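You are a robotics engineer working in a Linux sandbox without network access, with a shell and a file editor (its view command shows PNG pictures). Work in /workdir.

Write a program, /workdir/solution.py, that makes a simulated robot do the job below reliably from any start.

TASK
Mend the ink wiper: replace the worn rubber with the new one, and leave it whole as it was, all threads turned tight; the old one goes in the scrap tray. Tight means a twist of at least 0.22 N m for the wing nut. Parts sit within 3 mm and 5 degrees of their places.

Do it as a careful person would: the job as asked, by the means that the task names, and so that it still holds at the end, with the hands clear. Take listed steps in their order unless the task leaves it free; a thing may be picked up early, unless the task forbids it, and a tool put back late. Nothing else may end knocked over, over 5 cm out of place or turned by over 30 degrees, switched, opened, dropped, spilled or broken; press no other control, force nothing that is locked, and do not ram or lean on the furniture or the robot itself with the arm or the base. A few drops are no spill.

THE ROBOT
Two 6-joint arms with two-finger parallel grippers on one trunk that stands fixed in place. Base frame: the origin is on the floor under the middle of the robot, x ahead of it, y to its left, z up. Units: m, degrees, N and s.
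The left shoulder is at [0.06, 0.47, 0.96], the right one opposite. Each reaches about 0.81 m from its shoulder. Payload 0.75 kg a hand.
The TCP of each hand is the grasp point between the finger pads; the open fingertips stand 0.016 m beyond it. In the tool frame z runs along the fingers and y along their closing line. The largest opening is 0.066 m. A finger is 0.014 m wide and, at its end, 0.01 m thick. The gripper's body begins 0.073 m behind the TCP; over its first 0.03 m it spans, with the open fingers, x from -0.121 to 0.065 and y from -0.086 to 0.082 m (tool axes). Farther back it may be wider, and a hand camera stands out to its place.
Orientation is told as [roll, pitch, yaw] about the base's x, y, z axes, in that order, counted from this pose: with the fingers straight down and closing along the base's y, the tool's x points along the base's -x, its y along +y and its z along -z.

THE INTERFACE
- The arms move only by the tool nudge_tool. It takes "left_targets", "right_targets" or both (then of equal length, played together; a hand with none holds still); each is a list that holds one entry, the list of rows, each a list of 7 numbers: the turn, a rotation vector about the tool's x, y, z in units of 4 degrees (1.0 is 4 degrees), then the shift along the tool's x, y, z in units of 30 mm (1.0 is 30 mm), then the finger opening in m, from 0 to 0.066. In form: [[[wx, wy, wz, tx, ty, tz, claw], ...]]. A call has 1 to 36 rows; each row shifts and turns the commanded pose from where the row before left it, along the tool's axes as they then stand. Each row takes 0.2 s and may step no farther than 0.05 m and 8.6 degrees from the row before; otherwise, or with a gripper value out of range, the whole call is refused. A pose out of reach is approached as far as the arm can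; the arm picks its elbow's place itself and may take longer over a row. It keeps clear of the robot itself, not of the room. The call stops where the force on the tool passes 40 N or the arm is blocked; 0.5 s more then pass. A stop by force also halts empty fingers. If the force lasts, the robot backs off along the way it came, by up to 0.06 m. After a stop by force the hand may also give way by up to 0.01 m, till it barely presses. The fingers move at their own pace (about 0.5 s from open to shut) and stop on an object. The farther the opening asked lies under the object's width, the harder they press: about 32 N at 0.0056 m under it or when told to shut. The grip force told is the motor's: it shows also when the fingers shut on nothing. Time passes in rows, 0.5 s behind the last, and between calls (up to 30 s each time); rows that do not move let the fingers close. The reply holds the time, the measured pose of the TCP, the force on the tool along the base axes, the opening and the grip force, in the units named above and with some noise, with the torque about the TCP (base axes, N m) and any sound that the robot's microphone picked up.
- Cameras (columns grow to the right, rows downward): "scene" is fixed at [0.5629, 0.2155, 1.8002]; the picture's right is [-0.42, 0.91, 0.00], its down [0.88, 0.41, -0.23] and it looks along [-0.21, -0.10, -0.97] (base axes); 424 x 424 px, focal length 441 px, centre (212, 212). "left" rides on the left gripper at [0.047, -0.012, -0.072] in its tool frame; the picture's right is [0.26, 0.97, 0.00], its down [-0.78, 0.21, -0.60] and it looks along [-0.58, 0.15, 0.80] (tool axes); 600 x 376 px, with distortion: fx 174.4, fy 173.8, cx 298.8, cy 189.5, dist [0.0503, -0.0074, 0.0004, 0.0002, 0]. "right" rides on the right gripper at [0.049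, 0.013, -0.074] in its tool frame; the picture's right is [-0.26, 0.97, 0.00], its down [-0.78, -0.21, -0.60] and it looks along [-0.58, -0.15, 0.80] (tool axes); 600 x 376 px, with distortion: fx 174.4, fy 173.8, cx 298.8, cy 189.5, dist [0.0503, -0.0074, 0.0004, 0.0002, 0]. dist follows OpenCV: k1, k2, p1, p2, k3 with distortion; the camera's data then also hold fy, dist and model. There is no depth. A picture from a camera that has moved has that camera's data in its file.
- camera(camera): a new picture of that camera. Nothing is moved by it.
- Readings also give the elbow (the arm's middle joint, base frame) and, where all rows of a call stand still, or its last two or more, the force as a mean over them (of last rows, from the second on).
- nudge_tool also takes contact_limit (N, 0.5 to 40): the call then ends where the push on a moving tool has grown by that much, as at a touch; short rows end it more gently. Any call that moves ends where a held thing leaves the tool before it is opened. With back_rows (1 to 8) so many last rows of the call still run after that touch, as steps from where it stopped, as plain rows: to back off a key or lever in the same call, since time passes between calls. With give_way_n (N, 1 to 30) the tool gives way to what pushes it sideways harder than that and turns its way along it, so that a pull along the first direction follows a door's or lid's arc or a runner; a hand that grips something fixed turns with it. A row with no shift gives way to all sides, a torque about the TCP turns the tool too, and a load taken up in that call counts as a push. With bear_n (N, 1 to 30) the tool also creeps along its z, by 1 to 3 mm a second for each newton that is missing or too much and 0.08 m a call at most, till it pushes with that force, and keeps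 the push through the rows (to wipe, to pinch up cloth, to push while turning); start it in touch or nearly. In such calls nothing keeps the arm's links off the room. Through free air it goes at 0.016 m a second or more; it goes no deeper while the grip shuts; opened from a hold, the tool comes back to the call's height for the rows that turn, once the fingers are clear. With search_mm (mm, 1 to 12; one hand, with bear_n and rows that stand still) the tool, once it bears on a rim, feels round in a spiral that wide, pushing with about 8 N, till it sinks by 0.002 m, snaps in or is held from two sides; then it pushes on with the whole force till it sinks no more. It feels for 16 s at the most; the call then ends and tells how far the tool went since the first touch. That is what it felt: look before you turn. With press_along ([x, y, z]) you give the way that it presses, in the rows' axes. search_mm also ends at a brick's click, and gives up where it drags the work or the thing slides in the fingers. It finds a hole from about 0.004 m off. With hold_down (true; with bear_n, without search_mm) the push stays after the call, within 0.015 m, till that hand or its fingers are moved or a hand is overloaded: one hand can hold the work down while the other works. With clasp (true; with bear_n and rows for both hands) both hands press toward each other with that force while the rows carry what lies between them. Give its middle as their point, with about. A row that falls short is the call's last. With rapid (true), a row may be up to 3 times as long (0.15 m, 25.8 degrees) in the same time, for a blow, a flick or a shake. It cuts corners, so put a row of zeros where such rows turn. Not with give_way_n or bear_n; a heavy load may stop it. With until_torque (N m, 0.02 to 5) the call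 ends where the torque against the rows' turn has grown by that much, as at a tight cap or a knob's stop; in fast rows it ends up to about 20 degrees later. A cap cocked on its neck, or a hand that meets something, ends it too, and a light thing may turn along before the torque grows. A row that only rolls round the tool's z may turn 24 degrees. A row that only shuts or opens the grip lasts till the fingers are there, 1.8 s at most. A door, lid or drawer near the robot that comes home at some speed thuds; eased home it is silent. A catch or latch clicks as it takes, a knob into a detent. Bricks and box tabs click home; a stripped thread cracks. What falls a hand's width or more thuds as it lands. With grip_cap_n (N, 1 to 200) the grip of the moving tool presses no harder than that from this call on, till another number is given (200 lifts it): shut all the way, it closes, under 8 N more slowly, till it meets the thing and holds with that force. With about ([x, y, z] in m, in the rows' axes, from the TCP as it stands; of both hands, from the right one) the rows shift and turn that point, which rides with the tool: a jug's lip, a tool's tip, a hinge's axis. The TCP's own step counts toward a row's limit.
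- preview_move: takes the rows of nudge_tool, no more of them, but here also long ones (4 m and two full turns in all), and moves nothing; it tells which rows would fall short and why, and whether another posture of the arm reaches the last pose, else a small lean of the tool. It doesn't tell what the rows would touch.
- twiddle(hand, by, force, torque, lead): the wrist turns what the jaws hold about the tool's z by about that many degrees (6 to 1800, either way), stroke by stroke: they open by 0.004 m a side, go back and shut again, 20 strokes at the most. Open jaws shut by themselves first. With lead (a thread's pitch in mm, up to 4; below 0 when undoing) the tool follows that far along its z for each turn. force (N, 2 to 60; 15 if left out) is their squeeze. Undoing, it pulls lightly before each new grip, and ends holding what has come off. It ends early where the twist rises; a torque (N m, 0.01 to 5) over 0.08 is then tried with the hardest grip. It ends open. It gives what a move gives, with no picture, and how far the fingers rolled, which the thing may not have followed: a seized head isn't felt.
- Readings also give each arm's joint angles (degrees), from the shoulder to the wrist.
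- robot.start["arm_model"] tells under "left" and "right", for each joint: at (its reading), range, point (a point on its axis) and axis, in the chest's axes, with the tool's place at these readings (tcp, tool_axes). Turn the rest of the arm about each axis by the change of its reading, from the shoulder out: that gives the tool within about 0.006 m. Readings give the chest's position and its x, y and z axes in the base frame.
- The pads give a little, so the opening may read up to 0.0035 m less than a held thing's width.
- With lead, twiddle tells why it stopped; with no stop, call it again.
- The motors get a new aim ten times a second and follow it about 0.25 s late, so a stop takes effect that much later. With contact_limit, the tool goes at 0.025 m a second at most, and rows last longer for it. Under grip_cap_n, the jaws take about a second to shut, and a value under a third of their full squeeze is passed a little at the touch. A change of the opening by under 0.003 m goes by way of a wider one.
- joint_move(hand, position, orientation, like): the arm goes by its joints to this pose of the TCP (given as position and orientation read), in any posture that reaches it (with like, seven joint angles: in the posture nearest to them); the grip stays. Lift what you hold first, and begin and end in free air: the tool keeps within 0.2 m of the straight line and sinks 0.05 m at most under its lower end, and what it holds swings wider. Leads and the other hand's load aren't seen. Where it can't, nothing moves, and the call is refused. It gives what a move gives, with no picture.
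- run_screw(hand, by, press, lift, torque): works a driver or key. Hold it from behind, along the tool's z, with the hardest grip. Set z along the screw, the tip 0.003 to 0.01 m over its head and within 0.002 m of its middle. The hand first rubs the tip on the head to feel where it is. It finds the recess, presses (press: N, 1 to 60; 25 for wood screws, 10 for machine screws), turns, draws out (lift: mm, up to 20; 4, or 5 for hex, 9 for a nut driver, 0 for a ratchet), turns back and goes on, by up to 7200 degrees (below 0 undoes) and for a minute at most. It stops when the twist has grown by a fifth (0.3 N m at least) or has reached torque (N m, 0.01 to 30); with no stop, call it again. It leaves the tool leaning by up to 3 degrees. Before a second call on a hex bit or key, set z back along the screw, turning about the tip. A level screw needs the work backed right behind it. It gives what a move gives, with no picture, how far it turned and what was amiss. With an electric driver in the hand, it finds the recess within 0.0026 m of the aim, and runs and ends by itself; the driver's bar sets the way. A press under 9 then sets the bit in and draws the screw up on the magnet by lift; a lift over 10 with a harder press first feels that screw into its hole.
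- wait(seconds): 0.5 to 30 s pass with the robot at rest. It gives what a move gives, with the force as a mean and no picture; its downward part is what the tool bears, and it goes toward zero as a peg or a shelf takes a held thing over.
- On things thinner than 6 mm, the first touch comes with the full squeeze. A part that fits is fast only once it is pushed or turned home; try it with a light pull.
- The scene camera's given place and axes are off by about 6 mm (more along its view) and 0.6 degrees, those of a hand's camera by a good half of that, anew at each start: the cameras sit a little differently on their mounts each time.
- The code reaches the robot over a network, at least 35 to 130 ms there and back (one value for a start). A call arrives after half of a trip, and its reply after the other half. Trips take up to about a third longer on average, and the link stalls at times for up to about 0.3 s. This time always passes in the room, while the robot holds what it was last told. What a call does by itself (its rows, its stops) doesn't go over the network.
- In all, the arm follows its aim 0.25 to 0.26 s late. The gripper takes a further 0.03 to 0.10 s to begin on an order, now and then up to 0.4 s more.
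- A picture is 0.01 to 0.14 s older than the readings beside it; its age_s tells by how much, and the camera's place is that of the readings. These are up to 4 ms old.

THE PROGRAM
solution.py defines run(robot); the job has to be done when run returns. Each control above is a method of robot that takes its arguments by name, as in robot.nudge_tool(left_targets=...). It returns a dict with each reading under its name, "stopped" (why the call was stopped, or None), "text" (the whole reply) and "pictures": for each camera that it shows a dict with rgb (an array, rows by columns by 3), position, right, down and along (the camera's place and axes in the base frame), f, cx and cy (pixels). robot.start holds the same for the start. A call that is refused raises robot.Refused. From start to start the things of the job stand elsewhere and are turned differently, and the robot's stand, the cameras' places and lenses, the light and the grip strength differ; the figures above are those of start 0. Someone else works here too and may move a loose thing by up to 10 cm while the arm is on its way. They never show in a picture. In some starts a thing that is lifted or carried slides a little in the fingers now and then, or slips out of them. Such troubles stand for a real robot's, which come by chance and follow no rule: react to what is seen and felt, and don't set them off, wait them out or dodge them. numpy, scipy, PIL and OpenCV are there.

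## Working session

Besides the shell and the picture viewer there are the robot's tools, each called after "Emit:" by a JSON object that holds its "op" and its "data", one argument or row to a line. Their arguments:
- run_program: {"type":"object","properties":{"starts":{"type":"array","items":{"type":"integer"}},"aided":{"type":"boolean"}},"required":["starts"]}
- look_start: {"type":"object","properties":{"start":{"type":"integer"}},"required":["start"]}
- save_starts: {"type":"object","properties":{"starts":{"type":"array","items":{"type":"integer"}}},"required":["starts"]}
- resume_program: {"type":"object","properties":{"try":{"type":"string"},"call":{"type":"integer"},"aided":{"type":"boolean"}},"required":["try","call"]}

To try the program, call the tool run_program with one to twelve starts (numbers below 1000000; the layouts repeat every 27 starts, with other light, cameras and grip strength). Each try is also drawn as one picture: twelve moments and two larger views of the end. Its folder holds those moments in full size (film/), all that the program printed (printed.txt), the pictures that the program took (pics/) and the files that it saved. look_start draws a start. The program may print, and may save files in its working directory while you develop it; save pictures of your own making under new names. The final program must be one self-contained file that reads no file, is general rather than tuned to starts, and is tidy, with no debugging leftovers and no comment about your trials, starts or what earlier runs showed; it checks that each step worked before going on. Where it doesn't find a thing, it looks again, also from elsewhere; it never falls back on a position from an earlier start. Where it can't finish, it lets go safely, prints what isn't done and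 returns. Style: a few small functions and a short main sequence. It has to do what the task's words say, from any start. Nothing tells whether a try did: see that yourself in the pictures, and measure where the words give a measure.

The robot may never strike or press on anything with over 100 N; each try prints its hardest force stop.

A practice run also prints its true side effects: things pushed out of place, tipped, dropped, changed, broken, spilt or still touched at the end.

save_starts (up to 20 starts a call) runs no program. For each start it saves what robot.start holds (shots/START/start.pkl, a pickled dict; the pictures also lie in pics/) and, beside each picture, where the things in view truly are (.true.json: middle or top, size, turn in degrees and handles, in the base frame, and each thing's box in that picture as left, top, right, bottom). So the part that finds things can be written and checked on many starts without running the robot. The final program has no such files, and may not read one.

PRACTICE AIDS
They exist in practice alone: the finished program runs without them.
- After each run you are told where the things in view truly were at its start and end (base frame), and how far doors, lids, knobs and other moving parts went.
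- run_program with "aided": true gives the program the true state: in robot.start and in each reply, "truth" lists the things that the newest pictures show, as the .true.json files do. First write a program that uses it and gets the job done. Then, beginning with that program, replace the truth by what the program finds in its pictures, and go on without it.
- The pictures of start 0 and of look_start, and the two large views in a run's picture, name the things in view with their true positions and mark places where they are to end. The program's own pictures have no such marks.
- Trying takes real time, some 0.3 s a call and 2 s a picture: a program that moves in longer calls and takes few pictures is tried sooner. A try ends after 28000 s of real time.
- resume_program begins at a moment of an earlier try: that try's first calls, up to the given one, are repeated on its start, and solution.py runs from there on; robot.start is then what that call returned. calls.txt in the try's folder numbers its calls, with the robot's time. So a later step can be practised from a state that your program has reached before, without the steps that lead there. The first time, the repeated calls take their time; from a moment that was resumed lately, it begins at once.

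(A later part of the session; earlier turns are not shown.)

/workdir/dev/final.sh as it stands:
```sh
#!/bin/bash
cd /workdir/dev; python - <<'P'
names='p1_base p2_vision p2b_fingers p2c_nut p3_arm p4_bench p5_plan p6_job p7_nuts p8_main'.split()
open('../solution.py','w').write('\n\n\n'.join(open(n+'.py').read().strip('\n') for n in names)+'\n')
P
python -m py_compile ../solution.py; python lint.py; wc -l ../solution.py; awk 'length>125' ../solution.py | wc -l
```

```bash
cd /workdir/dev; ./final.sh; mkdir -p old/v38; cp p[0-9]*_*.py old/v38; cp ../solution.py old/solution_v38.py; cat p1_base.py p3_arm.py
```

```text
undefined set()
unused [] []
1915 ../solution.py
0
"""Mend the ink wiper: nuts off, bar off, worn rubber to the tray, new rubber on, bar on, nuts tight."""
from collections import namedtuple
from itertools import product

import cv2
import numpy as np
from scipy.ndimage import map_coordinates, median
from scipy.spatial.transform import Rotation

# ---------------------------------------------------------------- frames


def frame(rot=np.eye(3), at=(0, 0, 0)):
    T = np.eye(4)
    T[:3, :3], T[:3, 3] = rot, at
    return T


def shift(x=0, y=0, z=0):
    return frame(at=(x, y, z))


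def turn(axes, degrees):
    return frame(Rotation.from_euler(axes, degrees, degrees=True).as_matrix())


def twist(v):
    return frame(Rotation.from_rotvec(v[3:]).as_matrix(), v[:3])


def rotvec(T):
    return Rotation.from_matrix(T[:3, :3]).as_rotvec()


def inv(T):
    return frame(T[:3, :3].T, -T[:3, :3].T @ T[:3, 3])


def apply(T, points):
    return np.asarray(points) @ T[:3, :3].T + T[:3, 3]


def unit(v):
    return v / np.maximum(np.linalg.norm(v, axis=-1, keepdims=True), 1e-12)


def heading(T):
    return np.degrees(np.arctan2(T[1, 0], T[0, 0]))


def gap(A, B):
    return np.linalg.norm(A[:3, 3] - B[:3, 3])


def angle(A, B):
    return np.degrees(np.linalg.norm(rotvec(inv(A) @ B)))


def slant(A, B):
    """The angle between the z axes of two poses."""
    return np.degrees(np.arccos(np.clip(A[:3, 2] @ B[:3, 2], -1, 1)))


def near(A, B, distance, degrees):
    return gap(A, B) < distance and angle(A, B) < degrees


def wrap(degrees):
    return (degrees + 180) % 360 - 180


def flat(T, height):
    """The level pose at this height that lies under or over a pose."""
    return shift(*T[:2, 3], height) @ turn('z', heading(T))


def blend(A, B, part):
    return frame(A[:3, :3] @ Rotation.from_rotvec(part * rotvec(inv(A) @ B)).as_matrix(),
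                 A[:3, 3] + part * (B[:3, 3] - A[:3, 3]))


DOWN = frame(np.diag([-1.0, 1.0, -1.0]))


class Trouble(Exception):
    """A step could not be done."""


class NoWay(Trouble):
    """There is no room or reach for a move."""


# ---------------------------------------------------------------- the arms

OPEN = .066
JOINTS = [0, 1, 3, 4, 5, 6]
NIMBLE = [0, 4, 5]  # the joints with little play: base, wrist pitch and roll
PLAY = np.radians([.1, .7, .3, .1, .2, .15])  # how far a command must lead each joint before it moves
STIFFNESS = np.array([43, 265, 227, 10, 37, 10])  # N m per radian
HANG = np.array([0, 10.5, 5.5, 0, 0, 0])  # each joint hangs under its command as if the tool bore so many N
WRIST, TIP = .2, .016  # from the wrist to the TCP, and on to the fingertips
SPAN, REACH = .606, .59  # from the shoulder to the wrist: stretched out, and as far as is used
LEVER = .615  # how far out from its shoulder an arm can lift the wiper
ROLL = 166
KEEP_OUT = ((.09, .255), (WRIST, .232))  # for the hand's body and the wrist: how far behind the TCP, and the least x
FRICTION, TOUCH = 3, 7.5  # N: what the joints' friction reads as, and the reading that means a touch
CRUISE = BENCH + .085


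class Arm:
    """One arm with its camera: kinematics, latest readings, and moves that take up the play of the joints."""

    def __init__(self, robot, side):
        self.robot, self.side = robot, side
        model = robot.start['arm_model'][side]
        chest = frame(np.transpose(robot.start['chest axes']), robot.start['chest position'])
        self.tool = chest @ frame(Rotation.from_matrix(np.transpose(model['tool_axes'])).as_matrix(), model['tcp'])
        axes = unit(np.array(model['axis'])[JOINTS] @ chest[:3, :3].T)
        self.signs = np.where([1, 0, 0, 0, 0, 1], np.sign(axes[:, 2]), 1)  # base and roll count anticlockwise
        self.axes, self.zero = axes * self.signs[:, None], np.radians(model['at'])[JOINTS] * self.signs
        self.points = apply(chest, np.array(model['point'])[JOINTS])
        self.axes[5], self.points[5] = -self.tool[:3, 2], self.tool[:3, 3]  # so that its rows are pure rolls
        self.shoulder = self.points[1]
        self.skew, self.offset = np.eye(3), np.zeros(3)  # from the pose as read to the true one
        self.bias = np.zeros(6)  # how much more each joint has lately been found to hang
        self.opening, self.adrift = OPEN, True
        self.held, self.hold = None, None  # what the fingers hold, and its pose in the tool frame
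        self.refuge = None  # where that may be laid down if no better place is found
        self.snags = []  # poses at which the present step has gone wrong
        self.note(robot.start)
        self.command = self.q + self.sag(self.q)
        self.mount = inv(self.pose) @ View(robot.start['pictures'][side]).pose

    def forward(self, q):
        """The tool's pose as read at these joint angles, and its Jacobian."""
        T, lines = np.eye(4), []
        for point, axis, change in zip(self.points, self.axes, q - self.zero):
            lines.append((apply(T, point), T[:3, :3] @ axis))
            T = T @ shift(*point) @ twist(np.r_[0, 0, 0, axis * change]) @ shift(*-point)
        T = T @ self.tool
        points, axes = np.swapaxes(lines, 0, 1)
        return T, np.c_[np.cross(axes, T[:3, 3] - points), axes].T

    def solve(self, pose, q):
        """The joint angles for a true pose, found from q on."""
        read = frame(self.skew.T @ pose[:3, :3], pose[:3, 3] - self.offset)
        for _ in range(40):
            T, jacobian = self.forward(q)
            miss = np.r_[read[:3, 3] - T[:3, 3], rotvec(read @ inv(T))]
            if np.abs(miss).max() < 1e-5:
                return q
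            step = np.linalg.solve(jacobian.T @ jacobian + 1e-6 * np.eye(6), jacobian.T @ miss)
            q = q + step * min(1, .3 / np.abs(step).max())
        raise Trouble(f'the {self.side} arm cannot reach {pose[:3, 3].round(2)}')

    def wrist(self, poses):
        """From the shoulder to the wrist, for true poses of the tool."""
        return poses[..., :3, 3] - self.offset - WRIST * poses[..., :3, 2] @ self.skew - self.shoulder

    def forearm(self, poses):
        """The forearm's direction in the tool's axes, and the distance from the shoulder to the wrist."""
        wrist = self.wrist(poses)
        length = np.linalg.norm(wrist, axis=-1, keepdims=True)
        dip = np.arccos(np.minimum(length / SPAN, 1)) - np.arcsin(wrist[..., 2:] / length)
        way = np.concatenate([unit(wrist[..., :2]) * np.cos(dip), -np.sin(dip)], -1) @ self.skew.T
        return (way[..., None] * poses[..., :3, :3]).sum(-2), length[..., 0]

    def roll_for(self, poses):
        """About what the last joint reads at these poses; at 0 the camera is on the shoulder's side."""
        way = self.forearm(poses)[0]
        return np.degrees(np.arctan2(-way[..., 1], -way[..., 0]))

    def rolled(self, pose, roll):
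        return pose @ turn('z', self.roll_for(pose) - roll)

    def room(self, poses):
        """How much nearer to the robot's trunk the hand could come."""
        x, lean = poses[..., 0, 3] - self.offset[0], poses[..., :3, 2] @ self.skew[:, 0]
        return np.min([x - behind * lean - least for behind, least in KEEP_OUT], 0)

    def overhang(self, poses):
        """How far, in x and y, the wiper must be drawn in from these poses of the tool before it can be lifted."""
        out = (poses[..., :3, 3] - self.offset - self.shoulder)[..., :2]
        excess = np.linalg.norm(out, axis=-1, keepdims=True) - LEVER
        return unit(out) * (excess + .01) * (excess > 0)

    def effort(self, poses):
        """0 at poses where the arm works with ease, more near its limits, and infinite where it should not go."""
        (way, length), roll, room = self.forearm(shift(z=.03) @ poses), np.abs(self.roll_for(poses)), self.room(poses)
        effort = np.interp(length, (.56, .581, REACH), (0, .85, 3))
        effort = effort + np.maximum(roll - 130, 0) / 60 + np.maximum(.03 - room, 0) * 40
        for snag in self.snags:
            distance = np.linalg.norm(poses[..., :2, 3] - snag[:2, 3], axis=-1)
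            effort = effort + .3 * (distance < .05) + ((distance < .012) & (poses[..., :3, 0] @ snag[:3, 0] > .97))
        return np.where((length < REACH) & (way[..., 2] < .94) & (roll < ROLL) & (room > 0), effort, np.inf)

    def toward(self, pose, height):
        """The pose at this height over another, drawn in or out as far as the arm's reach asks."""
        pose = shift(max(-self.room(pose), 0), 0, height - pose[2, 3]) @ pose
        wrist = self.wrist(pose)
        excess = np.linalg.norm(wrist[:2]) - np.sqrt((REACH + .006) ** 2 - wrist[2] ** 2)
        return shift(*-unit(wrist[:2]) * max(excess, 0)) @ pose

    @property
    def aside(self):
        return shift(.26, .52 * np.sign(self.shoulder[1]), 1.02) @ turn('z', 20 * np.sign(self.shoulder[1])) @ DOWN

    @property
    def stowed(self):
        return gap(self.pose, self.aside) < .05

    @property
    def pose(self):
        return frame(self.skew @ self.read[:3, :3], self.read[:3, 3] + self.offset)

    @property
    def load(self):
        return self.held.weight if self.held else 0

    @property
    def push(self):
        return self.reply[self.side + '_wrist_force'][2] + self.load

    @property
    def roll(self):
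        return np.degrees(self.q[5])

    def anchor(self, seen, known):
        """Correct the readings so that a thing seen at one pose comes to lie at the other."""
        true = known @ inv(seen) @ self.pose
        self.skew, self.offset = true[:3, :3] @ self.read[:3, :3].T, true[:3, 3] - self.read[:3, 3]

    def level(self, seen):
        """Correct the readings' tilt and height by a thing that lies flat on the bench, and give its pose by them."""
        tool, tilt = shift(*self.pose[:3, 3]), frame((flat(seen, 0) @ inv(seen))[:3, :3])
        known = flat(tool @ tilt @ inv(tool) @ seen, BENCH)
        self.anchor(seen, known)
        return known

    def sag(self, q, push=0):
        """How far the command must lead the joints to carry the arm and its load, and to push down with this force."""
        return self.forward(q)[1][2] * (HANG + self.load - push) / STIFFNESS + self.bias

    def note(self, reply):
        self.reply, side = reply, self.side
        self.read = shift(*reply[side + '_position']) @ turn('xyz', reply[side + '_orientation']) @ DOWN
        self.width = reply[side + '_width']
        self.q = self.solve(self.pose, np.radians(reply[side + '_joint angles'])[JOINTS] * self.signs)

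    def split(self, start, end):
        """The commands from one to another, in as few steps as the rows allow."""
        A, B, change = self.forward(start)[0], self.forward(end)[0], np.degrees(np.abs(end - start))
        count = max(gap(A, B) / .048, max(angle(A, B), change[5]) / (8.2 if change[:5].any() else 23))
        return np.linspace(start, end, int(count) + 2)[1:]

    def send(self, commands, opening=None, **options):
        """Play a chain of joint commands; tell whether a torque limit ended it."""
        self.opening = self.opening if opening is None else opening
        commands = np.array(commands)
        commands[:, 5] = np.clip(commands[:, 5], -3, 3)
        commands = np.vstack([self.split(a, b) for a, b in zip([self.command, *commands], commands)])
        aims = [self.forward(q)[0] for q in [self.command, *commands]]
        steps = [inv(a) @ b for a, b in zip(aims, aims[1:])]
        rows = [[*(np.degrees(rotvec(s)) / 4).tolist(), *(s[:3, 3] / .03).tolist(), float(self.opening)] for s in steps]
        before = self.q
        for first in range(0, len(rows), 36):
            self.note(self.robot.nudge_tool(**{self.side + '_targets': [rows[first:first + 36]]}, **options))
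            self.command = commands[first:first + 36][-1]
            if stopped := self.reply['stopped']:
                self.command, self.adrift = self.q, True
                if 'until_torque' not in options:
                    raise Trouble(f'the {self.side} arm was stopped: {stopped}')
                return True
        if self.push < (FRICTION + TOUCH) / 2 and (not self.held.mounted if self.held else self.opening):
            self.learn(before, commands)
        return False

    def learn(self, q, commands):
        """Compare where a free move from q should have left the joints with where it has."""
        for aim in commands - self.sag(self.q):
            q = np.clip(q, aim - PLAY, aim + PLAY)
        self.bias[1:3] = np.clip(self.bias + .3 * np.clip(q - self.q, -.017, .017), -.02, .02)[1:3]

    def stow(self):
        """Go aside, and there set the command outright: at the start and after a stop it is only roughly known."""
        if self.pose[2, 3] < CRUISE + .02:
            self.go(self.toward(self.pose, CRUISE + .04), pace=.02)
        self.go(self.aside, pace=.04)
        command = self.solve(self.aside, self.q)
        read = self.forward(command)[0]
        rpy = Rotation.from_matrix((read @ inv(DOWN))[:3, :3]).as_euler('xyz', degrees=True)
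        self.note(self.robot.joint_move(hand=self.side, position=read[:3, 3].tolist(), orientation=rpy.tolist(),
                                        like=self.reply[self.side + '_joint angles']))
        self.command, self.adrift, self.bias = command, False, np.zeros(6)

    def go(self, target, opening=None, pace=.03):
        """Move in a straight line, rolling the wrist the way that its range allows."""
        first = self.pose
        roll = self.roll + wrap(self.roll_for(first) - self.roll) - self.roll_for(target)
        last = target @ turn('z', -roll)
        count = int(max(gap(first, last) / pace, angle(first, last) / 6, (angle(first, last) + abs(roll)) / 7.5)) + 1
        q, lead, commands = self.q, np.clip(self.command - self.q - self.sag(self.q), -PLAY, PLAY), []
        for part in np.arange(1, count + 1) / count:
            before, q = q, self.solve(blend(first, last, part) @ turn('z', part * roll), q)
            q[5] = np.clip(q[5], -3, 3)
            lead = np.clip(lead + 4 * (q - before), -PLAY, PLAY)
            commands.append(q + lead + self.sag(q))
        self.send([(self.command + commands[0]) / 2, *commands, commands[-1]], opening)

    def travel(self, target, opening=None, height=CRUISE):
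        """Go to a pose by way of a height that clears everything on the bench."""
        if gap(self.pose, shift(*target[:2, 3], self.pose[2, 3])) > .01 or angle(self.pose, target) > 10:
            if self.pose[2, 3] < height - .008:
                self.go(self.toward(self.pose, height), pace=.02)
            if target[2, 3] < height - .008:
                self.go(self.toward(target, height), opening)
        self.go(target, opening)

    def aim(self, goal):
        """The tool's pose that puts what it holds at a level goal, leaning as it does now."""
        held = self.pose @ self.hold
        return goal @ inv(flat(held, held[2, 3])) @ self.pose

    def miss(self, target):
        """How far the tool is off a pose, in x, y and heading."""
        return np.r_[target[:2, 3] - self.pose[:2, 3], rotvec(target @ inv(self.pose))[2]]

    def steer(self, target, rise=0):
        """One small step: the stiff joints make the rise, and the nimble ones bring the tool over the target."""
        jacobian, sag = self.forward(self.q)[1], self.sag(self.q)
        step = np.linalg.solve(jacobian, [0, 0, rise, 0, 0, 0])
        step[NIMBLE] += np.linalg.solve(jacobian[np.ix_([0, 1, 5], NIMBLE)], self.miss(target))
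        way = np.where(step < 0, -1, 1)
        lead = (self.command - self.q - sag) * way
        lead = np.where(np.isin(range(6), NIMBLE), np.clip(lead, -2 * PLAY, 2 * PLAY), lead if rise else 0)
        lead = np.maximum(lead, np.minimum(lead + np.minimum(5 * np.abs(step), 3 * PLAY), PLAY))
        self.send([self.q + step + lead * way + sag])

    def centre(self, target, within=.0004):
        for _ in range(4):
            if (np.abs(self.miss(target)) < (within, within, 15 * within)).all():
                break
            self.steer(target)

    def creep(self, target, pace=.003):
        """Rise or sink to a pose in small steps; tell whether the tool came down on something before it."""
        way, lost = np.sign(target[2, 3] - self.pose[2, 3]), 0
        while (left := (target[2, 3] - self.pose[2, 3]) * way) > .0007:
            before, step = self.pose[2, 3], np.clip(left, .0015, pace)
            self.steer(target, step * way)
            lost = max(0, lost + step - 1.5 * (self.pose[2, 3] - before) * way)
            if way < 0 and self.push > (TOUCH if lost > .002 else TOUCH + FRICTION):
                return True
            if lost > (.02 if way > 0 else .035):
                raise Trouble(f'something holds the {self.side} hand back')
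        return False

    def alight(self, target, within=.0004):
        """Get to a pose closely from just over it; tell whether the tool was held up well short of it."""
        for _ in range(3):
            if abs(target[2, 3] - self.pose[2, 3]) > .0015 and self.creep(target):
                return self.pose[2, 3] > target[2, 3] + .004
            self.centre(target, within)
        return False

    def press(self, force):
        """Press down with this force from where the tool stands, or with none let it rest there."""
        self.send([self.q + self.sag(self.q, force and force + FRICTION)] * (2 if force else 1))

    def grip(self, opening):
        """Take all push off the tool, then shut or open the fingers."""
        self.held = None
        self.press(0)
        self.send([self.command], opening)

    def spin(self, roll, opening, pace=22, **options):
        """Set the fingers, then roll the last joint to this angle; tell whether a torque limit ended that."""
        rolls = np.linspace(self.command[5], np.radians(roll), int(abs(roll - self.roll) / (pace - 1)) + 2)
        return self.send([np.r_[self.command[:5], r] for r in rolls], opening, **options)

    def face(self, target, opening):
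        """Roll the last joint till the tool is turned like this pose."""
        self.spin(self.roll + self.roll_for(target) - self.roll_for(self.pose), opening)

    def look(self):
        view = View(self.robot.camera(camera=self.side)['pictures'][self.side])
        view.pose = self.pose @ self.mount
        mask_fingers(view, self.pose, self.width)
        return view

    def calibrate(self):
        """Find where the camera sits, by the fingers at three openings."""
        shots = []
        for opening in (.025, .045, OPEN):
            self.send([self.command] * 2, opening)
            shots.append((self.look(), self.width))
            shots[-1][0].clear[:] = 1
        mount, share = find_mount(shots, self.mount)
        if share > .6:
            self.mount = mount
```

```bash
cd /workdir/dev; cat p6_job.py p7_nuts.py
```

```text
# ---------------------------------------------------------------- looking at things and moving them

# Where a strip is tried on the studs; its place along the wiper is the harder to see.
SEAT_SEARCH = .0012 * np.array([(0, 0), (0, 0), (1, 0), (-1, 0), (0, 1), (0, -1), (2, 0), (-2, 0), (3, 0), (-3, 0)])


class Hands:
    """The two arms at the bench."""

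    def __init__(self, robot):
        self.robot, self.bench = robot, Bench()
        self.arms = [Arm(robot, side) for side in ('left', 'right')]
        self.mishaps = Trouble, robot.Refused, ValueError, cv2.error  # the last two: a picture that yields no fit

    @property
    def holder(self):
        return next((arm for arm in self.arms if arm.held), None)

    def holds(self, part):
        return any(arm.held is part for arm in self.arms)

    def retire(self, *but):
        """Take the empty hands out of the way."""
        for arm in self.arms:
            if not arm.held and (arm.adrift or not (arm in but or arm.stowed)):
                arm.stow()

    def survey(self, *sought):
        """Look over the bench for these things and for lost ones; for what does not show, look with the hands too."""
        bench = self.bench
        self.retire()
        view = View(self.robot.camera(camera='scene')['pictures']['scene'])
        missing = bench.update(view, [p for p in bench.parts if (p.lost or p in sought) and p.boxes is not NUT])
        for across, arm in product((.15, .38), self.arms):
            if missing and not self.holder:
                self.retire(arm)
                arm.go(arm.rolled(shift(.32, across * np.sign(arm.shoulder[1]), BENCH + .2) @ DOWN, 0), OPEN)
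                missing = bench.update(arm.look(), missing)
        for part in missing:
            if part.pose is None:
                raise Trouble(f'the {part.name} was not found')
        bench.chart(view)

    def overlook(self, arm, part, roll=0):
        """Bring a hand to where its camera has a good view of a thing."""
        self.retire(arm)
        pose = arm.rolled(shift(*part.pose[:3, 3]) @ DOWN, roll) @ shift(x=.02)
        arm.travel(arm.toward(pose, BENCH + .11), OPEN)

    def true_up(self, wiper):
        """Find where each hand's camera sits, and make the arms' readings agree with the scene camera at the wiper."""
        known = wiper.pose
        for arm in self.arms:
            self.overlook(arm, wiper)
            arm.calibrate()
            fit = self.bench.locate(arm.look(), wiper, self.bench.bodies(wiper), UNSURE, [(.06, 16)])
            wiper.lost = fit.share < wiper.fair
            if wiper.lost:
                raise Trouble(f'the {arm.side} hand does not see the wiper')
            arm.anchor(fit.pose, known)
        self.survey(wiper)
        if wiper.pose is not known:
            raise Trouble('the wiper has been moved')

    def others(self, arm, part):
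        """What may hide a part from a hand's camera."""
        others = self.bench.bodies(part, arm.held)
        if arm.held and arm.held is not part:
            others.append((HELD_NUT if arm.held.boxes is NUT else self.bench.shape(arm.held), arm.pose @ arm.hold))
        return others

    def accept(self, arm, part, pose):
        """Note where a hand's camera shows a thing; the wiper also tells the arm what is level."""
        if part.seat is None and slant(pose, MAP) < 8:
            pose = arm.level(pose) if part is self.bench.wiper else flat(pose, BENCH)
        part.pose = pose

    def inspect(self, arm, part, leeway=None):
        """From where a hand is, find exactly a thing that is near where it was, or the wiper if it is on it."""
        view, part = arm.look(), self.bench.wiper if part.mounted else part
        fit = self.bench.locate(view, part, self.others(arm, part), leeway or part.leeway)
        if fit.share < part.fair:
            raise Trouble(f'the {part.name} is not where it was')
        self.accept(arm, part, fit.pose)
        view.pose = arm.pose @ arm.mount
        return view

    def examine(self, part):
        """Go and look for a thing, or the wiper if it is on it; from more sides if it is hard to make out."""
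        bench = self.bench
        part = bench.wiper if part.mounted else part
        arm, other = sorted(self.arms, key=lambda a: gap(shift(*a.shoulder), part.pose))
        if not other.stowed and gap(shift(*other.shoulder), part.pose) < .66 and part is not bench.tray:
            arm = other
        views, poses, others, last = [], [], bench.bodies(part), part.pose
        for roll in (0, 85, -85):
            self.overlook(arm, part, roll)
            views.append(arm.look())
            pose, share, _ = bench.locate(views[-1], part, others, part.leeway, (NEAR, FAR, FARTHEST)[:2 + part.lost])
            poses.append(pose)
            part.pose = pose if share > .2 and not roll else last  # a first hint gets a closer look
            if share > part.plain:
                break
        else:
            shares = [np.median([bench.refit(view, part, pose, others, FAIR).share for view in views])
                      for pose in poses]
            pose, share = poses[np.argmax(shares)], max(shares)
        part.lost = share < part.fair
        if part.lost:
            raise Trouble(f'the {part.name} was not found')
        self.accept(arm, part, pose)
        if part.seat is not None:
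            bench.relate(views[-1], part)
        return arm

    def regard(self, arm, view):
        """See how the held part lies in the fingers."""
        part, guess = arm.held, arm.pose @ arm.hold
        guesses = [guess]
        if part.boxes is not NUT:
            guesses += [arm.pose @ inv(plain_grip(arm).pose), guess @ shift(.008), guess @ shift(-.008)]
        fits = (self.bench.refit(view, part, pose, self.others(arm, part), IN_GRIP) for pose in guesses)
        fit = max(fits, key=lambda f: f.share * f.count)
        if fit.share > .45:
            arm.hold = inv(arm.pose) @ fit.pose
        elif part.boxes is not NUT or arm.width < WINGS - .005:
            raise Trouble(f'the {part.name} does not sit in the fingers as it should')

    def close_on(self, arm, part, width):
        """Shut the fingers on a part and check by their opening that they have it."""
        place = self.bench.place(part)
        hold = inv(arm.pose) @ place
        arm.grip(0)
        if not .8 * width - .003 < arm.width < width + .003:
            raise Trouble(f'the fingers did not close on the {part.name}')
        arm.held, arm.hold, arm.refuge = part, hold, flat(place, place[2, 3])

    def let_go(self, arm):
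        """Open the fingers from what they hold, and rise from it."""
        part = arm.held
        part.pose = arm.pose @ arm.hold
        arm.grip(min(arm.width + SLACK + .002, OPEN))
        arm.creep(shift(z=.016) @ arm.pose, .004)
        arm.go(arm.toward(arm.pose, arm.pose[2, 3] + .045), pace=.02)

    def take(self, part, leg):
        """Pick a part up for a leg of its way; give up if it turns out to lie quite otherwise than was planned for."""
        arm, grip, planned = leg.arm, leg.grip, self.bench.place(part)
        self.retire(arm)
        for height in (.06, .022):
            target = self.bench.place(part) @ grip.pose
            arm.travel(arm.toward(target, target[2, 3] + height), min(grip.width + SLACK, OPEN))
            self.inspect(arm, part)
            if not near(planned, self.bench.place(part), .03, 20):
                return
        target = self.bench.place(part) @ grip.pose
        arm.centre(target)
        for side in (0, .004, -.004):
            if side:
                arm.creep(shift(z=.004) @ arm.pose)
                arm.centre(target @ shift(y=side))
            if not arm.alight(target @ shift(y=side)):
                break
        else:
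            raise Trouble(f'the fingers met something over the {part.name}')
        if part.seat is not None and part.boxes is not NUT:
            arm.creep(shift(z=-.003) @ target @ shift(y=side), .002)  # a strip is thin: grip it as deep as may be
        self.close_on(arm, part, grip.width)
        arm.hold = shift(y=side) @ arm.hold
        if part.mounted or not leg.last:
            arm.refuge = leg.goal
        self.lift(arm, STUD_TOP - part.seat[2, 3] + .006 if part.mounted else .01)

    def lift(self, arm, height):
        """Draw the held part straight up, a far wiper first inward; then look at how it lies in the fingers."""
        part = arm.held
        part.mounted, part.pose = False, self.bench.place(part)
        if part is self.bench.wiper and arm.overhang(arm.pose).any():
            arm.go(shift(*-arm.overhang(arm.pose), .004) @ arm.pose, pace=.008)
        arm.creep(shift(z=height) @ arm.pose)
        self.regard(arm, arm.look())

    def lay(self, arm, goal):
        """Set the held part down at a pose: on the bench by touch, in the tray from just over its floor."""
        part, walled = arm.held, gap(goal, self.bench.tray.pose) < .05
        target = goal @ present_grip(arm).pose
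        arm.travel(arm.toward(target, target[2, 3] + (.04 if walled else .012)))
        if not (arm.creep(target if walled else shift(z=-.014) @ target) or walled):
            raise Trouble(f'nothing is there to bear the {part.name}')
        over = apply(arm.pose @ arm.hold, footprint(part.boxes))[:, 2].min() - goal[2, 3]
        if over > (.006 if part.boxes is NUT else .012):
            if part.boxes is NUT:  # it may have slid down in the fingers
                arm.hold = arm.hold @ shift(z=-min(over, .01))
            raise Trouble(f'the {part.name} met something on its way down')
        self.let_go(arm)
        part.pose = goal

    def topple(self, arm, part):
        """Make a leaning strip fall flat."""
        start, end = push_over(self.bench, arm, part)
        arm.travel(shift(z=.02) @ start, 0)
        if arm.alight(start, .001):
            raise Trouble(f'the fingers met something behind the {part.name}')
        arm.go(end, pace=.006)
        arm.go(shift(z=.03) @ end)
        part.pose = flat(shift(*(end - start)[:3, 3] / 2) @ part.pose, BENCH)

    def hover(self, arm, goal, leeway=SURE):
        """Bring the held part to a pose over the wiper, look at both from there, and centre it."""
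        wiper = self.bench.wiper
        target = wiper.pose @ goal @ inv(arm.hold)
        if leeway is not SURE:
            arm.travel(arm.toward(target, target[2, 3]))
        elif not near(arm.pose, target, .015, 3):
            arm.go(shift(z=.006) @ target, pace=.012)
        elif arm.creep(arm.aim(wiper.pose @ goal), .004):
            return
        self.regard(arm, self.inspect(arm, wiper, leeway))
        if leeway is SURE:
            arm.centre(arm.aim(wiper.pose @ goal))

    def seat(self, arm):
        """Slip the held strip over the studs and down to its seat; as it hides the wiper, look first from beside it."""
        part, wiper = arm.held, self.bench.wiper
        for _ in range(2):
            self.hover(arm, shift(0, -.045, STUD_TOP + .02), FAIR)
        beside = wiper.pose
        self.hover(arm, shift(z=STUD_TOP + .008))
        for x, y in SEAT_SEARCH + ((inv(wiper.pose) @ beside)[0, 3] / 2, 0):  # midway between the two views
            self.hover(arm, shift(x, y, STUD_TOP + .003))
            if self.slip_on(arm, wiper.pose @ shift(x, y) @ part.seat):
                return self.let_go(arm)
        raise Trouble(f'the {part.name} does not go over the studs')

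    def slip_on(self, arm, seat):
        """Lower the held strip to its seat, easing it off the handle's shoulder; tell whether it got there."""
        low = seat[2, 3] + max(.004, .002 - apply(inv(arm.hold), (0, 0, TIP))[2])  # the fingertips may land first
        for forward in (0, .0015, .003):
            if forward:
                arm.creep(arm.aim(flat(seat, height + .003) @ shift(y=-forward)))
            arm.creep(arm.aim(seat @ shift(0, -forward, -.003)), .002)
            height = (arm.pose @ arm.hold)[2, 3]
            if not low < height < BENCH + STUD_TOP - .006:
                break
        return height < max(low, BENCH + .017)

    def carry(self, thing, leg):
        """Take a thing and lay it down in the same grip; the wiper stays low unless something is in between."""
        self.take(thing, leg)
        if self.holds(thing):
            way = np.array([blend(thing.pose, leg.goal, k / 8) for k in range(1, 8)])
            if thing is self.bench.wiper and len(self.bench.rests(thing, way, 0)) == len(way):
                leg.arm.go(shift(z=.012) @ leg.goal @ inv(leg.arm.hold), pace=.012)
            self.lay(leg.arm, leg.goal)

    def shift_wiper(self, cost):
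        """Carry the wiper to where this cost of its pose is low, if it does not lie well enough."""
        for _ in range(4):
            if not wiper_leg(self.bench, self.arms, cost):
                return
            self.examine(self.bench.wiper)
            if leg := wiper_leg(self.bench, self.arms, cost):
                self.carry(self.bench.wiper, leg)
# ---------------------------------------------------------------- the wing nuts


class Threads(Hands):
    """The hands' work on the wing nuts."""

    def size_up(self, arm, nut, doubt, leeway):
        """See how a nut on its stud points and how high it stands; within the doubt, the counted height holds."""
        view, bench = self.inspect(arm, nut, leeway), self.bench
        fit = fit_nut(view, bench.place(nut), 0, 90, bench.bodies(nut), free=(2, 5))
        if fit.share < .3:
            nut.pose, nut.mounted = flat(fit.pose, BENCH), False
            raise Trouble('a wing nut is not on its stud')
        seat = inv(bench.wiper.pose) @ fit.pose
        height = np.clip(nut.seat[2, 3], seat[2, 3] - doubt, seat[2, 3] + doubt)
        nut.seat = flat(seat, max(height, SEATED))

    def over_nut(self, arm, nut, sense, across=0):
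        """The tool's pose on a nut's wings that leaves the most roll in this sense; +1 undoes."""
        poses = [self.bench.place(nut) @ turn('z', across) @ grip.pose for grip, in NUT_GRIPS[:2]]
        return min((p for p in poses if abs(arm.roll_for(p)) < ROLL - 3), key=lambda p: sense * arm.roll_for(p))

    def poise(self, arm, nut, sense, across=0):
        """Bring the open fingers upright to just over a nut on its stud."""
        target = shift(z=.024) @ self.over_nut(arm, nut, sense, across)
        arm.travel(arm.toward(target, target[2, 3]), AROUND, target[2, 3])
        self.size_up(arm, nut, .002, FAIR)
        arm.centre(self.over_nut(arm, nut, sense, across))

    def approach(self, nut, sense, across=0):
        """Find a nut on its stud and poise the better arm over it."""
        self.examine(nut)
        arm = min(self.arms, key=lambda a: nut_effort(a, self.bench.place(nut)))
        if np.isinf(nut_effort(arm, self.bench.place(nut))):
            raise NoWay('a wing nut is out of reach')
        self.retire(arm)
        target = shift(z=.045) @ arm.rolled(self.over_nut(arm, nut, sense), 0)
        arm.travel(arm.toward(target, target[2, 3]), AROUND, target[2, 3])
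        self.size_up(arm, nut, .002, FAIR)
        self.poise(arm, nut, sense, across)
        return arm

    def stroke(self, arm, nut, sense, look, **options):
        """Grip a nut by its wing tips and give it up to half a turn; tell whether the torque limit ended that."""
        arm.face(self.over_nut(arm, nut, sense), AROUND)
        if look:
            self.size_up(arm, nut, .001, SURE)
            target = self.over_nut(arm, nut, sense)
            if slant(arm.pose, target) > 3 or not near(arm.pose, target, .01, 20):
                arm.creep(shift(z=.02) @ arm.pose, .004)
                self.poise(arm, nut, sense)
        if arm.alight(self.over_nut(arm, nut, sense), .0008):
            raise Trouble('the fingers met something over a wing nut')
        self.close_on(arm, nut, WINGS)
        return self.wind(arm, nut, np.clip(arm.roll + 180 * sense, -160, 160), **options)

    def wind(self, arm, nut, end, **options):
        """Roll the held nut on its thread, pressing the wiper down, and keep count of its height."""
        start = arm.roll
        arm.press(10 if nut.seat[2, 3] < FREE - .002 else 5)
        stopped = arm.spin(end, 0, **options)
        nut.seat = shift(z=PITCH * (arm.roll - start) / 360) @ nut.seat @ turn('z', arm.roll - start)
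        arm.hold = inv(arm.pose) @ self.bench.place(nut)
        return stopped

    def comes_off(self, arm, nut):
        """Try whether the held nut lifts off its stud; if the wiper comes along, set it down again."""
        arm.press(0)
        start, wiper = arm.pose, self.bench.wiper
        for rise in (.007, .015):
            arm.creep(shift(z=rise) @ start)
            nut.pose, nut.mounted = arm.pose @ arm.hold, False
            seen, share, _ = self.bench.locate(arm.look(), wiper, self.others(arm, wiper), UNSURE)
            if share < wiper.fair or ((seen - wiper.pose) @ nut.seat)[2, 3] > .003:
                nut.mounted = True
                arm.creep(start)
                return False
        return True

    def unscrew(self, nut):
        """Turn a nut till it comes off in the fingers; as a free nut would fall, try it as soon as it may be free."""
        arm = self.approach(nut, 1)
        highest = nut.seat[2, 3]
        for count in range(30):
            self.stroke(arm, nut, 1, count % 3 == 1 or highest > FREE - .0012)
            highest = max(highest + PITCH / 2, nut.seat[2, 3])
            if highest > FREE - .0003 and self.comes_off(arm, nut):
                return self.regard(arm, arm.look())
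            arm.grip(AROUND)
        raise Trouble('a wing nut does not come off')

    def perch(self, arm, stud):
        """Set the held nut on its stud, and tell whether it rests there; that also shows how high it is held."""
        wiper = self.bench.wiper
        self.hover(arm, shift(z=.035) @ stud, FAIR)
        self.hover(arm, shift(z=.012) @ stud)
        for _ in range(4):
            self.hover(arm, shift(z=.005) @ stud)
            touched = arm.creep(arm.aim(wiper.pose @ stud @ shift(z=-.006)), .002)
            error = BENCH + STUD_TOP - (arm.pose @ arm.hold)[2, 3]
            if not touched or abs(error) > .005:
                return False
            arm.hold = arm.hold @ shift(z=error)
            self.regard(arm, self.inspect(arm, wiper, SURE))
            if np.abs((inv(wiper.pose @ stud) @ arm.pose @ arm.hold)[:2, 3]).max() < .001:
                break
        return True

    def start_nut(self, arm):
        """Give the held nut a long turn on its stud and pull at it; unless it holds, lay it down for a new grip."""
        nut, wiper = arm.held, self.bench.wiper
        stud = shift(nut.seat[0, 3], 0, FREE)
        tools = (inv(wiper.pose) @ arm.rolled(wiper.pose @ stud @ inv(arm.hold), roll) for roll in (150, 110, 70))
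        tool = next(t for t in tools if t[0, 0] * np.sign(stud[0, 3]) > -.8)  # its camera sees the wiper's end
        stud = stud @ turn('z', heading(tool @ arm.hold))
        if self.perch(arm, stud):
            nut.seat, nut.mounted = stud, True
            self.wind(arm, nut, -160, pace=12)
            if not self.comes_off(arm, nut):
                return self.let_go(arm)
        arm.creep(shift(z=.008) @ arm.pose)
        nut.pose = arm.pose @ arm.hold
        self.lay(arm, next_leg(self.bench, self.arms, nut, True).goal)

    def run_down(self, nut):
        """Turn a nut down its stud till it meets the bar."""
        arm, stopped = self.approach(nut, -1), False
        for count in range(24):
            low = SEATED + (.0035 if stopped else .002)
            late = nut.seat[2, 3] < SEATED + .0017
            stopped = self.stroke(arm, nut, -1, stopped or count % 2 == 0, pace=7 if late else 22, until_torque=.12)
            arm.grip(AROUND)
            if stopped and nut.seat[2, 3] < low:
                return arm.creep(shift(z=.016) @ arm.pose, .004)
            if count > 5 and nut.seat[2, 3] > FREE - .0016:
                break
        raise Trouble('a wing nut does not run down its thread')

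    def tighten(self, nut):
        """Grip a nut across its wings, lean on its hub, and turn till the wrist's give shows ample torque."""
        nut.seat = flat(nut.seat, SEATED)
        arm = self.approach(nut, -1, 90)
        target = self.over_nut(arm, nut, -1, 90)
        arm.grip(.01)
        arm.creep(target, .002)
        self.close_on(arm, nut, .005)
        arm.press(17)
        for _ in range(30):
            arm.send([arm.command - np.radians([0, 0, 0, 0, 0, 2])])
            if arm.roll - np.degrees(arm.command[5]) > 2.4:
                break
        else:
            raise Trouble('a wing nut does not get tight')
        arm.spin(np.degrees(arm.command[5]) - 8, 0, pace=3)
        self.let_go(arm)
```

```bash
cd /workdir/dev; cat p8_main.py p5_plan.py
```

```text
# ---------------------------------------------------------------- the repair


class Job(Threads):
    """The steps of the repair; each may be begun again after a mishap."""

    home = None  # where the wiper lay at first

    def prepare(self):
        """Find the things, true up the arms, and clear the ground round the wiper."""
        self.persist(self.true_up, self.bench.wiper)
        self.home = self.bench.wiper.pose
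        if not self.bench.apart(self.bench.new, .02):
            self.persist(self.put_by, self.bench.new)

    def bring(self, part, done, park=False):
        """Move a part toward its end, or with park out of the way, leg by leg till it is seen to be done."""
        for _ in range(9):
            if not self.holds(part):
                arm = self.examine(part)
                if done():
                    return
                if part.boxes is NUT and part.mounted:
                    self.unscrew(part)
                elif leans(self.bench, self.arms, part):
                    self.topple(arm, part)
                else:
                    self.take(part, next_leg(self.bench, self.arms, part, park))
            if self.holds(part):
                leg = next_leg(self.bench, self.arms, part, park)
                if leg.last and part is not self.bench.worn:
                    (self.start_nut if part.boxes is NUT else self.seat)(leg.arm)
                else:
                    self.lay(leg.arm, leg.goal)
        raise Trouble(f'the {part.name} does not get to its place')

    def put_by(self, part):
        self.bring(part, lambda: self.bench.apart(part, .02 if part is self.bench.new else .004), park=True)

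    def throw_out(self, part):
        if not self.holder:
            self.examine(self.bench.tray)
        self.bring(part, self.bench.scrapped)

    def remove(self, part):
        """Throw a part out; while other parts are in the way of that, put it by."""
        try:
            self.throw_out(part)
        except NoWay:
            self.put_by(part)

    def fit(self, part):
        self.bring(part, lambda: part.mounted)

    def fasten(self, nut):
        if nut.mounted and nut.seat[2, 3] > SEATED + .002:
            self.unscrew(nut)
        if not nut.mounted:
            self.fit(nut)
        self.run_down(nut)
        self.tighten(nut)

    def put_back(self, wiper):
        self.set_down()
        self.shift_wiper(lambda poses: np.array([200 * gap(p, self.home) + angle(p, self.home) / 4 for p in poses]))
        self.examine(wiper)
        if not near(wiper.pose, self.home, .045, 25):
            raise Trouble('the wiper is not back in its place')

    def make_room(self, part, park, rank):
        """Move what bars a part's way; if no one move will do, put by the loose part of this rank in nearness."""
        bench, places = self.bench, (self.bench.place(part), shift(self.bench.edge + .07, 0, BENCH))
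        if move := clearing(bench, self.arms, part, park):
            other, leg = move
            self.examine(other)
            return self.carry(other, leg)
        if loose := [p for p in bench.loose if p is not part]:
            other = sorted(loose, key=lambda p: min(gap(p.pose, place) for place in places))[rank % len(loose)]
            old = other.pose
            self.bring(other, lambda: gap(other.pose, old) > .05, park=True)

    def free_hands(self):
        """After a mishap, open the fingers unless they still carry something, and raise them."""
        for arm in self.arms:
            if arm.held and not arm.held.mounted:
                arm.held.pose = flat(arm.pose @ arm.hold, BENCH)
            if not arm.held or arm.held.mounted or arm.width < .015:
                arm.grip(arm.opening or min(max(arm.width + SLACK, .02), OPEN))
            elif arm.held is self.bench.wiper and (arm.pose @ arm.hold)[2, 3] < BENCH + .012:
                self.lower()
            if arm.pose[2, 3] < CRUISE - .01:
                arm.creep(shift(z=.024) @ arm.pose, .004)
                arm.go(arm.toward(arm.pose, max(CRUISE, arm.pose[2, 3])), pace=.015)

    def set_down(self):
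        """Lay down what a hand still carries."""
        if arm := self.holder:
            part = arm.held
            try:
                goal = part.pose if part.seat is None else next_leg(self.bench, self.arms, part, True).goal
            except NoWay:
                goal = arm.refuge
            self.lay(arm, goal)

    def lower(self):
        """Let what a hand still carries down where it is."""
        if arm := self.holder:
            arm.press(0)
            arm.creep(shift(z=BENCH + TIP - arm.pose[2, 3]) @ arm.pose)
            self.let_go(arm)

    def persist(self, step, part, ahead=()):
        """Do a step after a fresh look, with the wiper at hand for the parts ahead; after a mishap, begin it again."""
        trouble = None
        for attempt in range(14):
            try:
                if attempt:
                    self.free_hands()
                    if attempt % 2 == 0 or not self.holds(part):
                        self.set_down()
                self.survey()
                before = self.bench.wiper.pose
                if isinstance(trouble, NoWay) and not self.holder:
                    self.make_room(part, step in (self.put_by, self.remove), attempt - 1)
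                if ahead and not self.holder and gap(before, self.bench.wiper.pose) < .015:
                    self.shift_wiper(lambda poses: station_cost(self.bench, self.arms, ahead, poses))
                step(part)
                for arm in self.arms:
                    arm.snags.clear()
                return
            except self.mishaps as mishap:
                print('Beginning again:', trouble := mishap)
                for arm in self.arms:
                    arm.snags.append(arm.pose)
        raise Trouble(f'the work on the {part.name} keeps failing')

    def withdraw(self):
        """Let go of everything and take the hands away."""
        for action in (self.free_hands, self.set_down, self.lower, self.free_hands, self.retire):
            try:
                action()
            except self.mishaps as trouble:
                print('While withdrawing:', trouble)


def run(robot):
    job = Job(robot)
    bench = job.bench
    steps = [*((job.put_by, nut) for nut in bench.nuts), (job.put_by, bench.bar), (job.remove, bench.worn),
             (job.fit, bench.new), (job.fit, bench.bar), *((job.fasten, nut) for nut in bench.nuts),
             (job.throw_out, bench.worn), (job.put_back, bench.wiper)]
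    try:
        job.prepare()
        while steps:
            job.persist(*steps[0], ahead=[part for _, part in steps[:-2]])
            steps.pop(0)
        print('The wiper is mended.')
    except job.mishaps as trouble:
        print(f'Stopped: {trouble}. Not done:', ', '.join(f'{step.__name__} {part.name}' for step, part in steps))
    job.withdraw()
# ---------------------------------------------------------------- choosing arms, grips and places

Leg = namedtuple('Leg', 'arm grip goal last cost')


def holds(arms, poses, grips, heights):
    """What each hold costs, by pose and by (arm, grip); infinite where the hand cannot be."""
    table = np.full((len(poses), len(arms), len(grips)), np.inf)
    for g, grip in enumerate(grips):
        tools = np.reshape(poses, (-1, 4, 4)) @ grip.pose
        efforts = np.transpose([arm.effort(tools) for arm in arms])
        rows = np.flatnonzero(np.isfinite(efforts).any(1))
        points = spread(tools[rows], hand_points(grip.width + SLACK))
        rows = rows[(points[..., 2] > under(heights, points)).all(1)]
        table[rows, :, g] = efforts[rows] + grip.cost / 2
    return table.reshape(len(poses), len(arms) * len(grips))


def takes(bench, arms, part):
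    """For each arm and grip, what taking a part costs, and the grip's best form; it is canted only toward level."""
    here, forms = bench.place(part), sum(part.grips, [])
    heights = bench.at_wiper(part) if part.mounted else bench.hindrances(part, .003)
    base = apply(here, footprint(part.boxes))[:, 2]
    low = (heights < max(base.mean(), BENCH) - .001) & (relief([(HANDLE, bench.wiper.pose)], .003) == BENCH)
    heights[low] = np.minimum(heights[low], base.min() - .0015)
    costs = holds(arms, [here], forms, heights).reshape(len(arms), -1)
    costs[:, [abs((here @ form.pose)[2, 1]) > abs(here[2, 1]) + .02 for form in forms]] = np.inf
    costs = costs.reshape(len(arms) * len(part.grips), -1)
    return costs.min(1), [(arm, grips[k]) for (arm, grips), k in zip(product(arms, part.grips), costs.argmin(1))]


def leans(bench, arms, part):
    """Whether a strip stands so steeply that it cannot be gripped."""
    slope = abs(bench.place(part)[2, 1])
    return slope > .65 or (slope > .25 and np.isinf(takes(bench, arms, part)[0].min()))


def push_over(bench, arm, part):
    """The tool's poses before and after it pushes a strip's upper edge: against its lean, or toward more room."""
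    pose, box, heights = part.pose, part.boxes[0], relief(bench.bodies(part), .003)
    top = max(apply(pose, list(product([0], (box.low[1], box.high[1]), (0, THICK)))), key=lambda corner: corner[2])
    edges, costs = [shift(*top) @ turn('z', heading(pose) + a) for a in (0, 180)], []
    for edge in edges:
        ahead = under(heights, apply(edge @ shift(y=.04), footprint(NEW))).max()
        path = holds([arm], [edge @ shift(y=y) for y in np.linspace(*PUSH, 8)], PUSH_GRIPS, heights)
        costs.append(path.mean(0) + 100 * ahead - 10 * pose[2, 2] * edge[:, 1] @ pose[:, 2])
    if np.isinf(np.min(costs)):
        raise NoWay(f'there is no way to push the {part.name} over')
    side, grip = np.unravel_index(np.argmin(costs), np.shape(costs))
    return [edges[side] @ shift(y=y) @ PUSH_GRIPS[grip].pose for y in PUSH]


def tray_goals(tray):
    """Poses at which the worn rubber may be let go in the tray, the lowest and most central first."""
    places = product((0, .012, -.012), (0, .007, -.007), (0, 6, -6), (0, 180))
    places = sorted(places, key=lambda place: np.count_nonzero(place[:3]))
    return [tray @ shift(x, y, z) @ turn('z', a + b) @ shift(*-footprint(WORN).mean(0))
            for z in (.008, .018, .028) for x, y, a, b in places]


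def endings(bench, arms, part, grips):
    """Where a part is to end, and what it costs to bring it there with each arm and grip."""
    if part is bench.worn:
        goals = tray_goals(bench.tray.pose)
        return goals, holds(arms, goals, grips, bench.hindrances(part, .005)) + .02 * np.arange(len(goals))[:, None]
    goals = [bench.wiper.pose @ part.seat @ turn('z', a) for a in ((0, 90) if part.boxes is NUT else (0,))]
    costs = np.array([grip.cost for _ in arms for grip in grips]) * (3 if part is bench.new else 1)
    if part.boxes is NUT:
        costs[costs > .3] = np.inf
    return goals, holds(arms, goals, grips, bench.at_wiper(part)) + costs


def cheapest(goals, options, costs):
    place, option = np.unravel_index(costs.argmin(), costs.shape)
    return Leg(*options[option], goals[place], False, costs.min())


def next_leg(bench, arms, part, park=False, room=.012):
    """The first leg of a part's cheapest way to its end, by free spots where the grip or the hand must change.

    With park, that leg ends on a spot: out of the way, or near the wiper once the strips are on it.
    If a hand holds the part, the leg begins in that grip.
    """
    grips, spots = [forms[0] for forms in part.grips], bench.spots(part, room)
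    holder = next((arm for arm in arms if arm.held is part), None)
    if park:
        spots = spots[np.linalg.norm(spots[:, :2, 3] - bench.place(part)[:2, 3], axis=1) > .06]
    if holder:
        grips += [plain_grip(holder), present_grip(holder)]
        options, first = list(product(arms, grips)), np.full((len(arms), len(grips)), np.inf)
        first[arms.index(holder), -2:] = 15, 0
    else:
        first, options = takes(bench, arms, part)
    goals, ends = endings(bench, arms, part, grips)
    between = np.min([holds(arms, spots, grips, bench.hindrances(part, margin)) + cost
                      for margin, cost in ((.035, 0), (.02, .7), (.008, 2))], 0)
    detour = 2 + 2 * np.linalg.norm(spots[:, :3, 3] - bench.wiper.pose[:3, 3], axis=1) + 40 * (spots[:, 2, 3] - BENCH)
    to_go = ends.min(0)
    for _ in range(3):
        onward = (between + to_go).min(1, initial=np.inf) + detour
        to_go = np.minimum(to_go, (between + onward[:, None]).min(0, initial=np.inf))
    onward = (between + to_go).min(1, initial=np.inf) + detour
    if park:
        in_way = 6 * np.maximum(.22 - np.abs(spots[:, 1, 3]), 0)
        onward = np.minimum(onward, 15 + detour) + (2 * detour if bench.new.mounted and bench.bar.mounted else in_way)
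        ends = ends + np.inf
    if part is not bench.worn:  # to go straight to the seat, the hand must get there canted as it is
        efforts = [arm.effort(goals @ (inv(holder.hold) if holder else grip.pose)) for arm, grip in options]
        ends = np.where(np.isinf(efforts).T, np.inf, ends)
    total = np.vstack([ends, between + onward[:, None]]) + first.ravel()
    if not np.isfinite(total.min(initial=np.inf)):
        if room > .004:
            return next_leg(bench, arms, part, park, .004)
        raise NoWay(f'there is no way to move the {part.name}')
    leg = cheapest([*goals, *spots], options, total)
    return leg._replace(last=leg.cost == total[:len(goals)].min())


def plain_grip(arm):
    """The uncanted grip that is most like the one that an arm has on its part."""
    pose = inv(arm.hold)
    grips = [forms[0] for forms in arm.held.grips] or HANDLE_GRIPS + CLAMPED_GRIPS
    return min(grips, key=lambda grip: gap(grip.pose, pose) + angle(grip.pose, pose) / 900)


def present_grip(arm):
    """The grip that an arm has on its part, set upright and no lower than planned; if it is canted, it costs more."""
    pose, like = inv(arm.hold), plain_grip(arm)
    cant = np.degrees(np.arctan(pose[2, 1] / pose[2, 2]))
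    pose = shift(z=max(like.pose[2, 3] - pose[2, 3], 0)) @ pose @ turn('x', -cant)
    return Grip(pose, like.width, like.cost + 8 * (abs(cant) > 4.5))


def nut_effort(arm, nuts):
    """An arm's effort in turning nuts at these poses."""
    tools = shift(z=.025) @ nuts
    tools[..., :3, :3] = (turn('z', -45 * np.sign(arm.shoulder[1])) @ DOWN)[:3, :3]
    return arm.effort(tools)


def station_cost(bench, arms, parts, wipers):
    """How hard it is to work on these parts, the first above all, at these poses of the wiper.

    Any arm may take a nut or the bar; a rubber is best taken by the arm on the side of where it goes or comes from.
    """
    costs = []
    for part in dict.fromkeys(parts):
        side = {bench.worn: bench.tray, bench.new: bench.new}.get(part)
        hands = [min(arms, key=lambda arm: np.linalg.norm(arm.shoulder - side.pose[:3, 3]))] if side else arms
        if part.boxes is NUT:
            ways = [2 * nut_effort(arm, wipers @ part.seat) for arm in hands]
        else:
            ways = [arm.effort(wipers @ (part.seat @ grip.pose)) + grip.cost
                    for arm in hands for grip, *_ in part.grips if abs(grip.pose[0, 3]) < .02]
        costs.append(np.min(ways, 0))
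    return costs[0] + np.minimum(costs[1:], 7).sum(0)


def strain(bench, arm, grip, goals):
    """What the wiper's weight adds to the cost of moving it to these goals with one arm and grip."""
    wiper, draw = bench.wiper, arm.overhang(bench.wiper.pose @ grip.pose)
    ground = apply(shift(*-draw) @ wiper.pose, footprint(bench.shape(wiper)))
    barred = draw.any() and under(relief(bench.bodies(wiper), 0), ground).max() > BENCH
    return np.where(barred | arm.overhang(goals @ grip.pose).any(1), np.inf, 50 * np.linalg.norm(draw))


def wiper_moves(bench, arms):
    """The short moves of the wiper: their goals, the arms with grips, and what each pair of those costs."""
    wiper, steps = bench.wiper, np.arange(-.12, .121, .01)
    goals = np.array([shift(x, y) @ wiper.pose @ turn('z', a) for x, y, a in product(steps, steps, range(-56, 57, 8))])
    goals = bench.rests(wiper, goals, .006)
    goals = goals[goals[:, 2, 3] == BENCH]
    grips = HANDLE_GRIPS + (CLAMPED_GRIPS if all(nut.mounted for nut in bench.nuts) else [])
    grips += [Grip(nut.seat @ grip.pose, WINGS, 20 + grip.cost)  # a last resort, for a wiper that lies far out
              for nut in bench.nuts if nut.mounted and nut.seat[2, 3] < FREE - .003 for grip, in NUT_GRIPS]
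    first = holds(arms, [wiper.pose], grips, bench.at_wiper(wiper))
    grips = [grips[g] for g in np.argsort(first.reshape(len(arms), -1), axis=1)[:, :12].ravel()]
    efforts = holds(arms, [wiper.pose], grips, bench.at_wiper(wiper))
    efforts = efforts + holds(arms, goals, grips, bench.hindrances(wiper, .005))
    efforts += np.transpose([strain(bench, arm, grip, goals) for arm, grip in product(arms, grips)])
    ground, loose = spread(goals, footprint(bench.shape(wiper))), [(p.boxes, p.pose) for p in bench.loose]
    crowding = sum(under(relief(loose, margin), ground).max(1) > BENCH for margin in (.03, .02, .014))
    way = [10 * gap(goal, wiper.pose) + angle(goal, wiper.pose) / 90 for goal in goals]
    return goals, list(product(arms, grips)), efforts / 2 + (3 * crowding + way)[:, None]


def loose_moves(bench, arms, part):
    """The same for a loose part, to anywhere within reach."""
    spots, (first, options) = bench.spots(part, .012), takes(bench, arms, part)
    return spots, options, first + holds(arms, spots, [forms[0] for forms in part.grips], bench.hindrances(part, .012))


def wiper_leg(bench, arms, cost):
    """The short move of the wiper that is best by this cost of its pose, or None if it lies well enough."""
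    now = cost(bench.wiper.pose[None])[0]
    if now < 2.5:
        return None
    goals, options, costs = wiper_moves(bench, arms)
    costs = costs + cost(goals)[:, None]
    return cheapest(goals, options, costs) if costs.min(initial=np.inf) + 2 < now else None


def clearing(bench, arms, part, park):
    """The other thing, and the move of it, that best open a way for a blocked part; moves are tried on the map."""

    def way(thing, pose):
        old, thing.pose = thing.pose, pose
        try:
            return next_leg(bench, arms, part, park).cost
        except NoWay:
            return np.inf
        finally:
            thing.pose = old

    if np.isfinite(way(bench.wiper, bench.wiper.pose)):
        return None
    best, least = None, np.inf
    for thing in (*(p for p in bench.loose if p is not part and np.isfinite(way(p, None))), bench.wiper):
        goals, options, costs = wiper_moves(bench, arms) if thing is bench.wiper else loose_moves(bench, arms, thing)
        for _ in range(30):
            if costs.min(initial=np.inf) >= least:
                break
            leg = cheapest(goals, options, costs)
            if (cost := leg.cost + way(thing, leg.goal)) < least:
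                best, least = (thing, leg), cost
            turned = np.arccos(np.minimum(np.abs(goals[:, :3, 0] @ leg.goal[:3, 0]), 1))
            costs[np.linalg.norm(goals[:, :3, 3] - leg.goal[:3, 3], axis=1) + .07 * turned < .045] = np.inf
    return best
```

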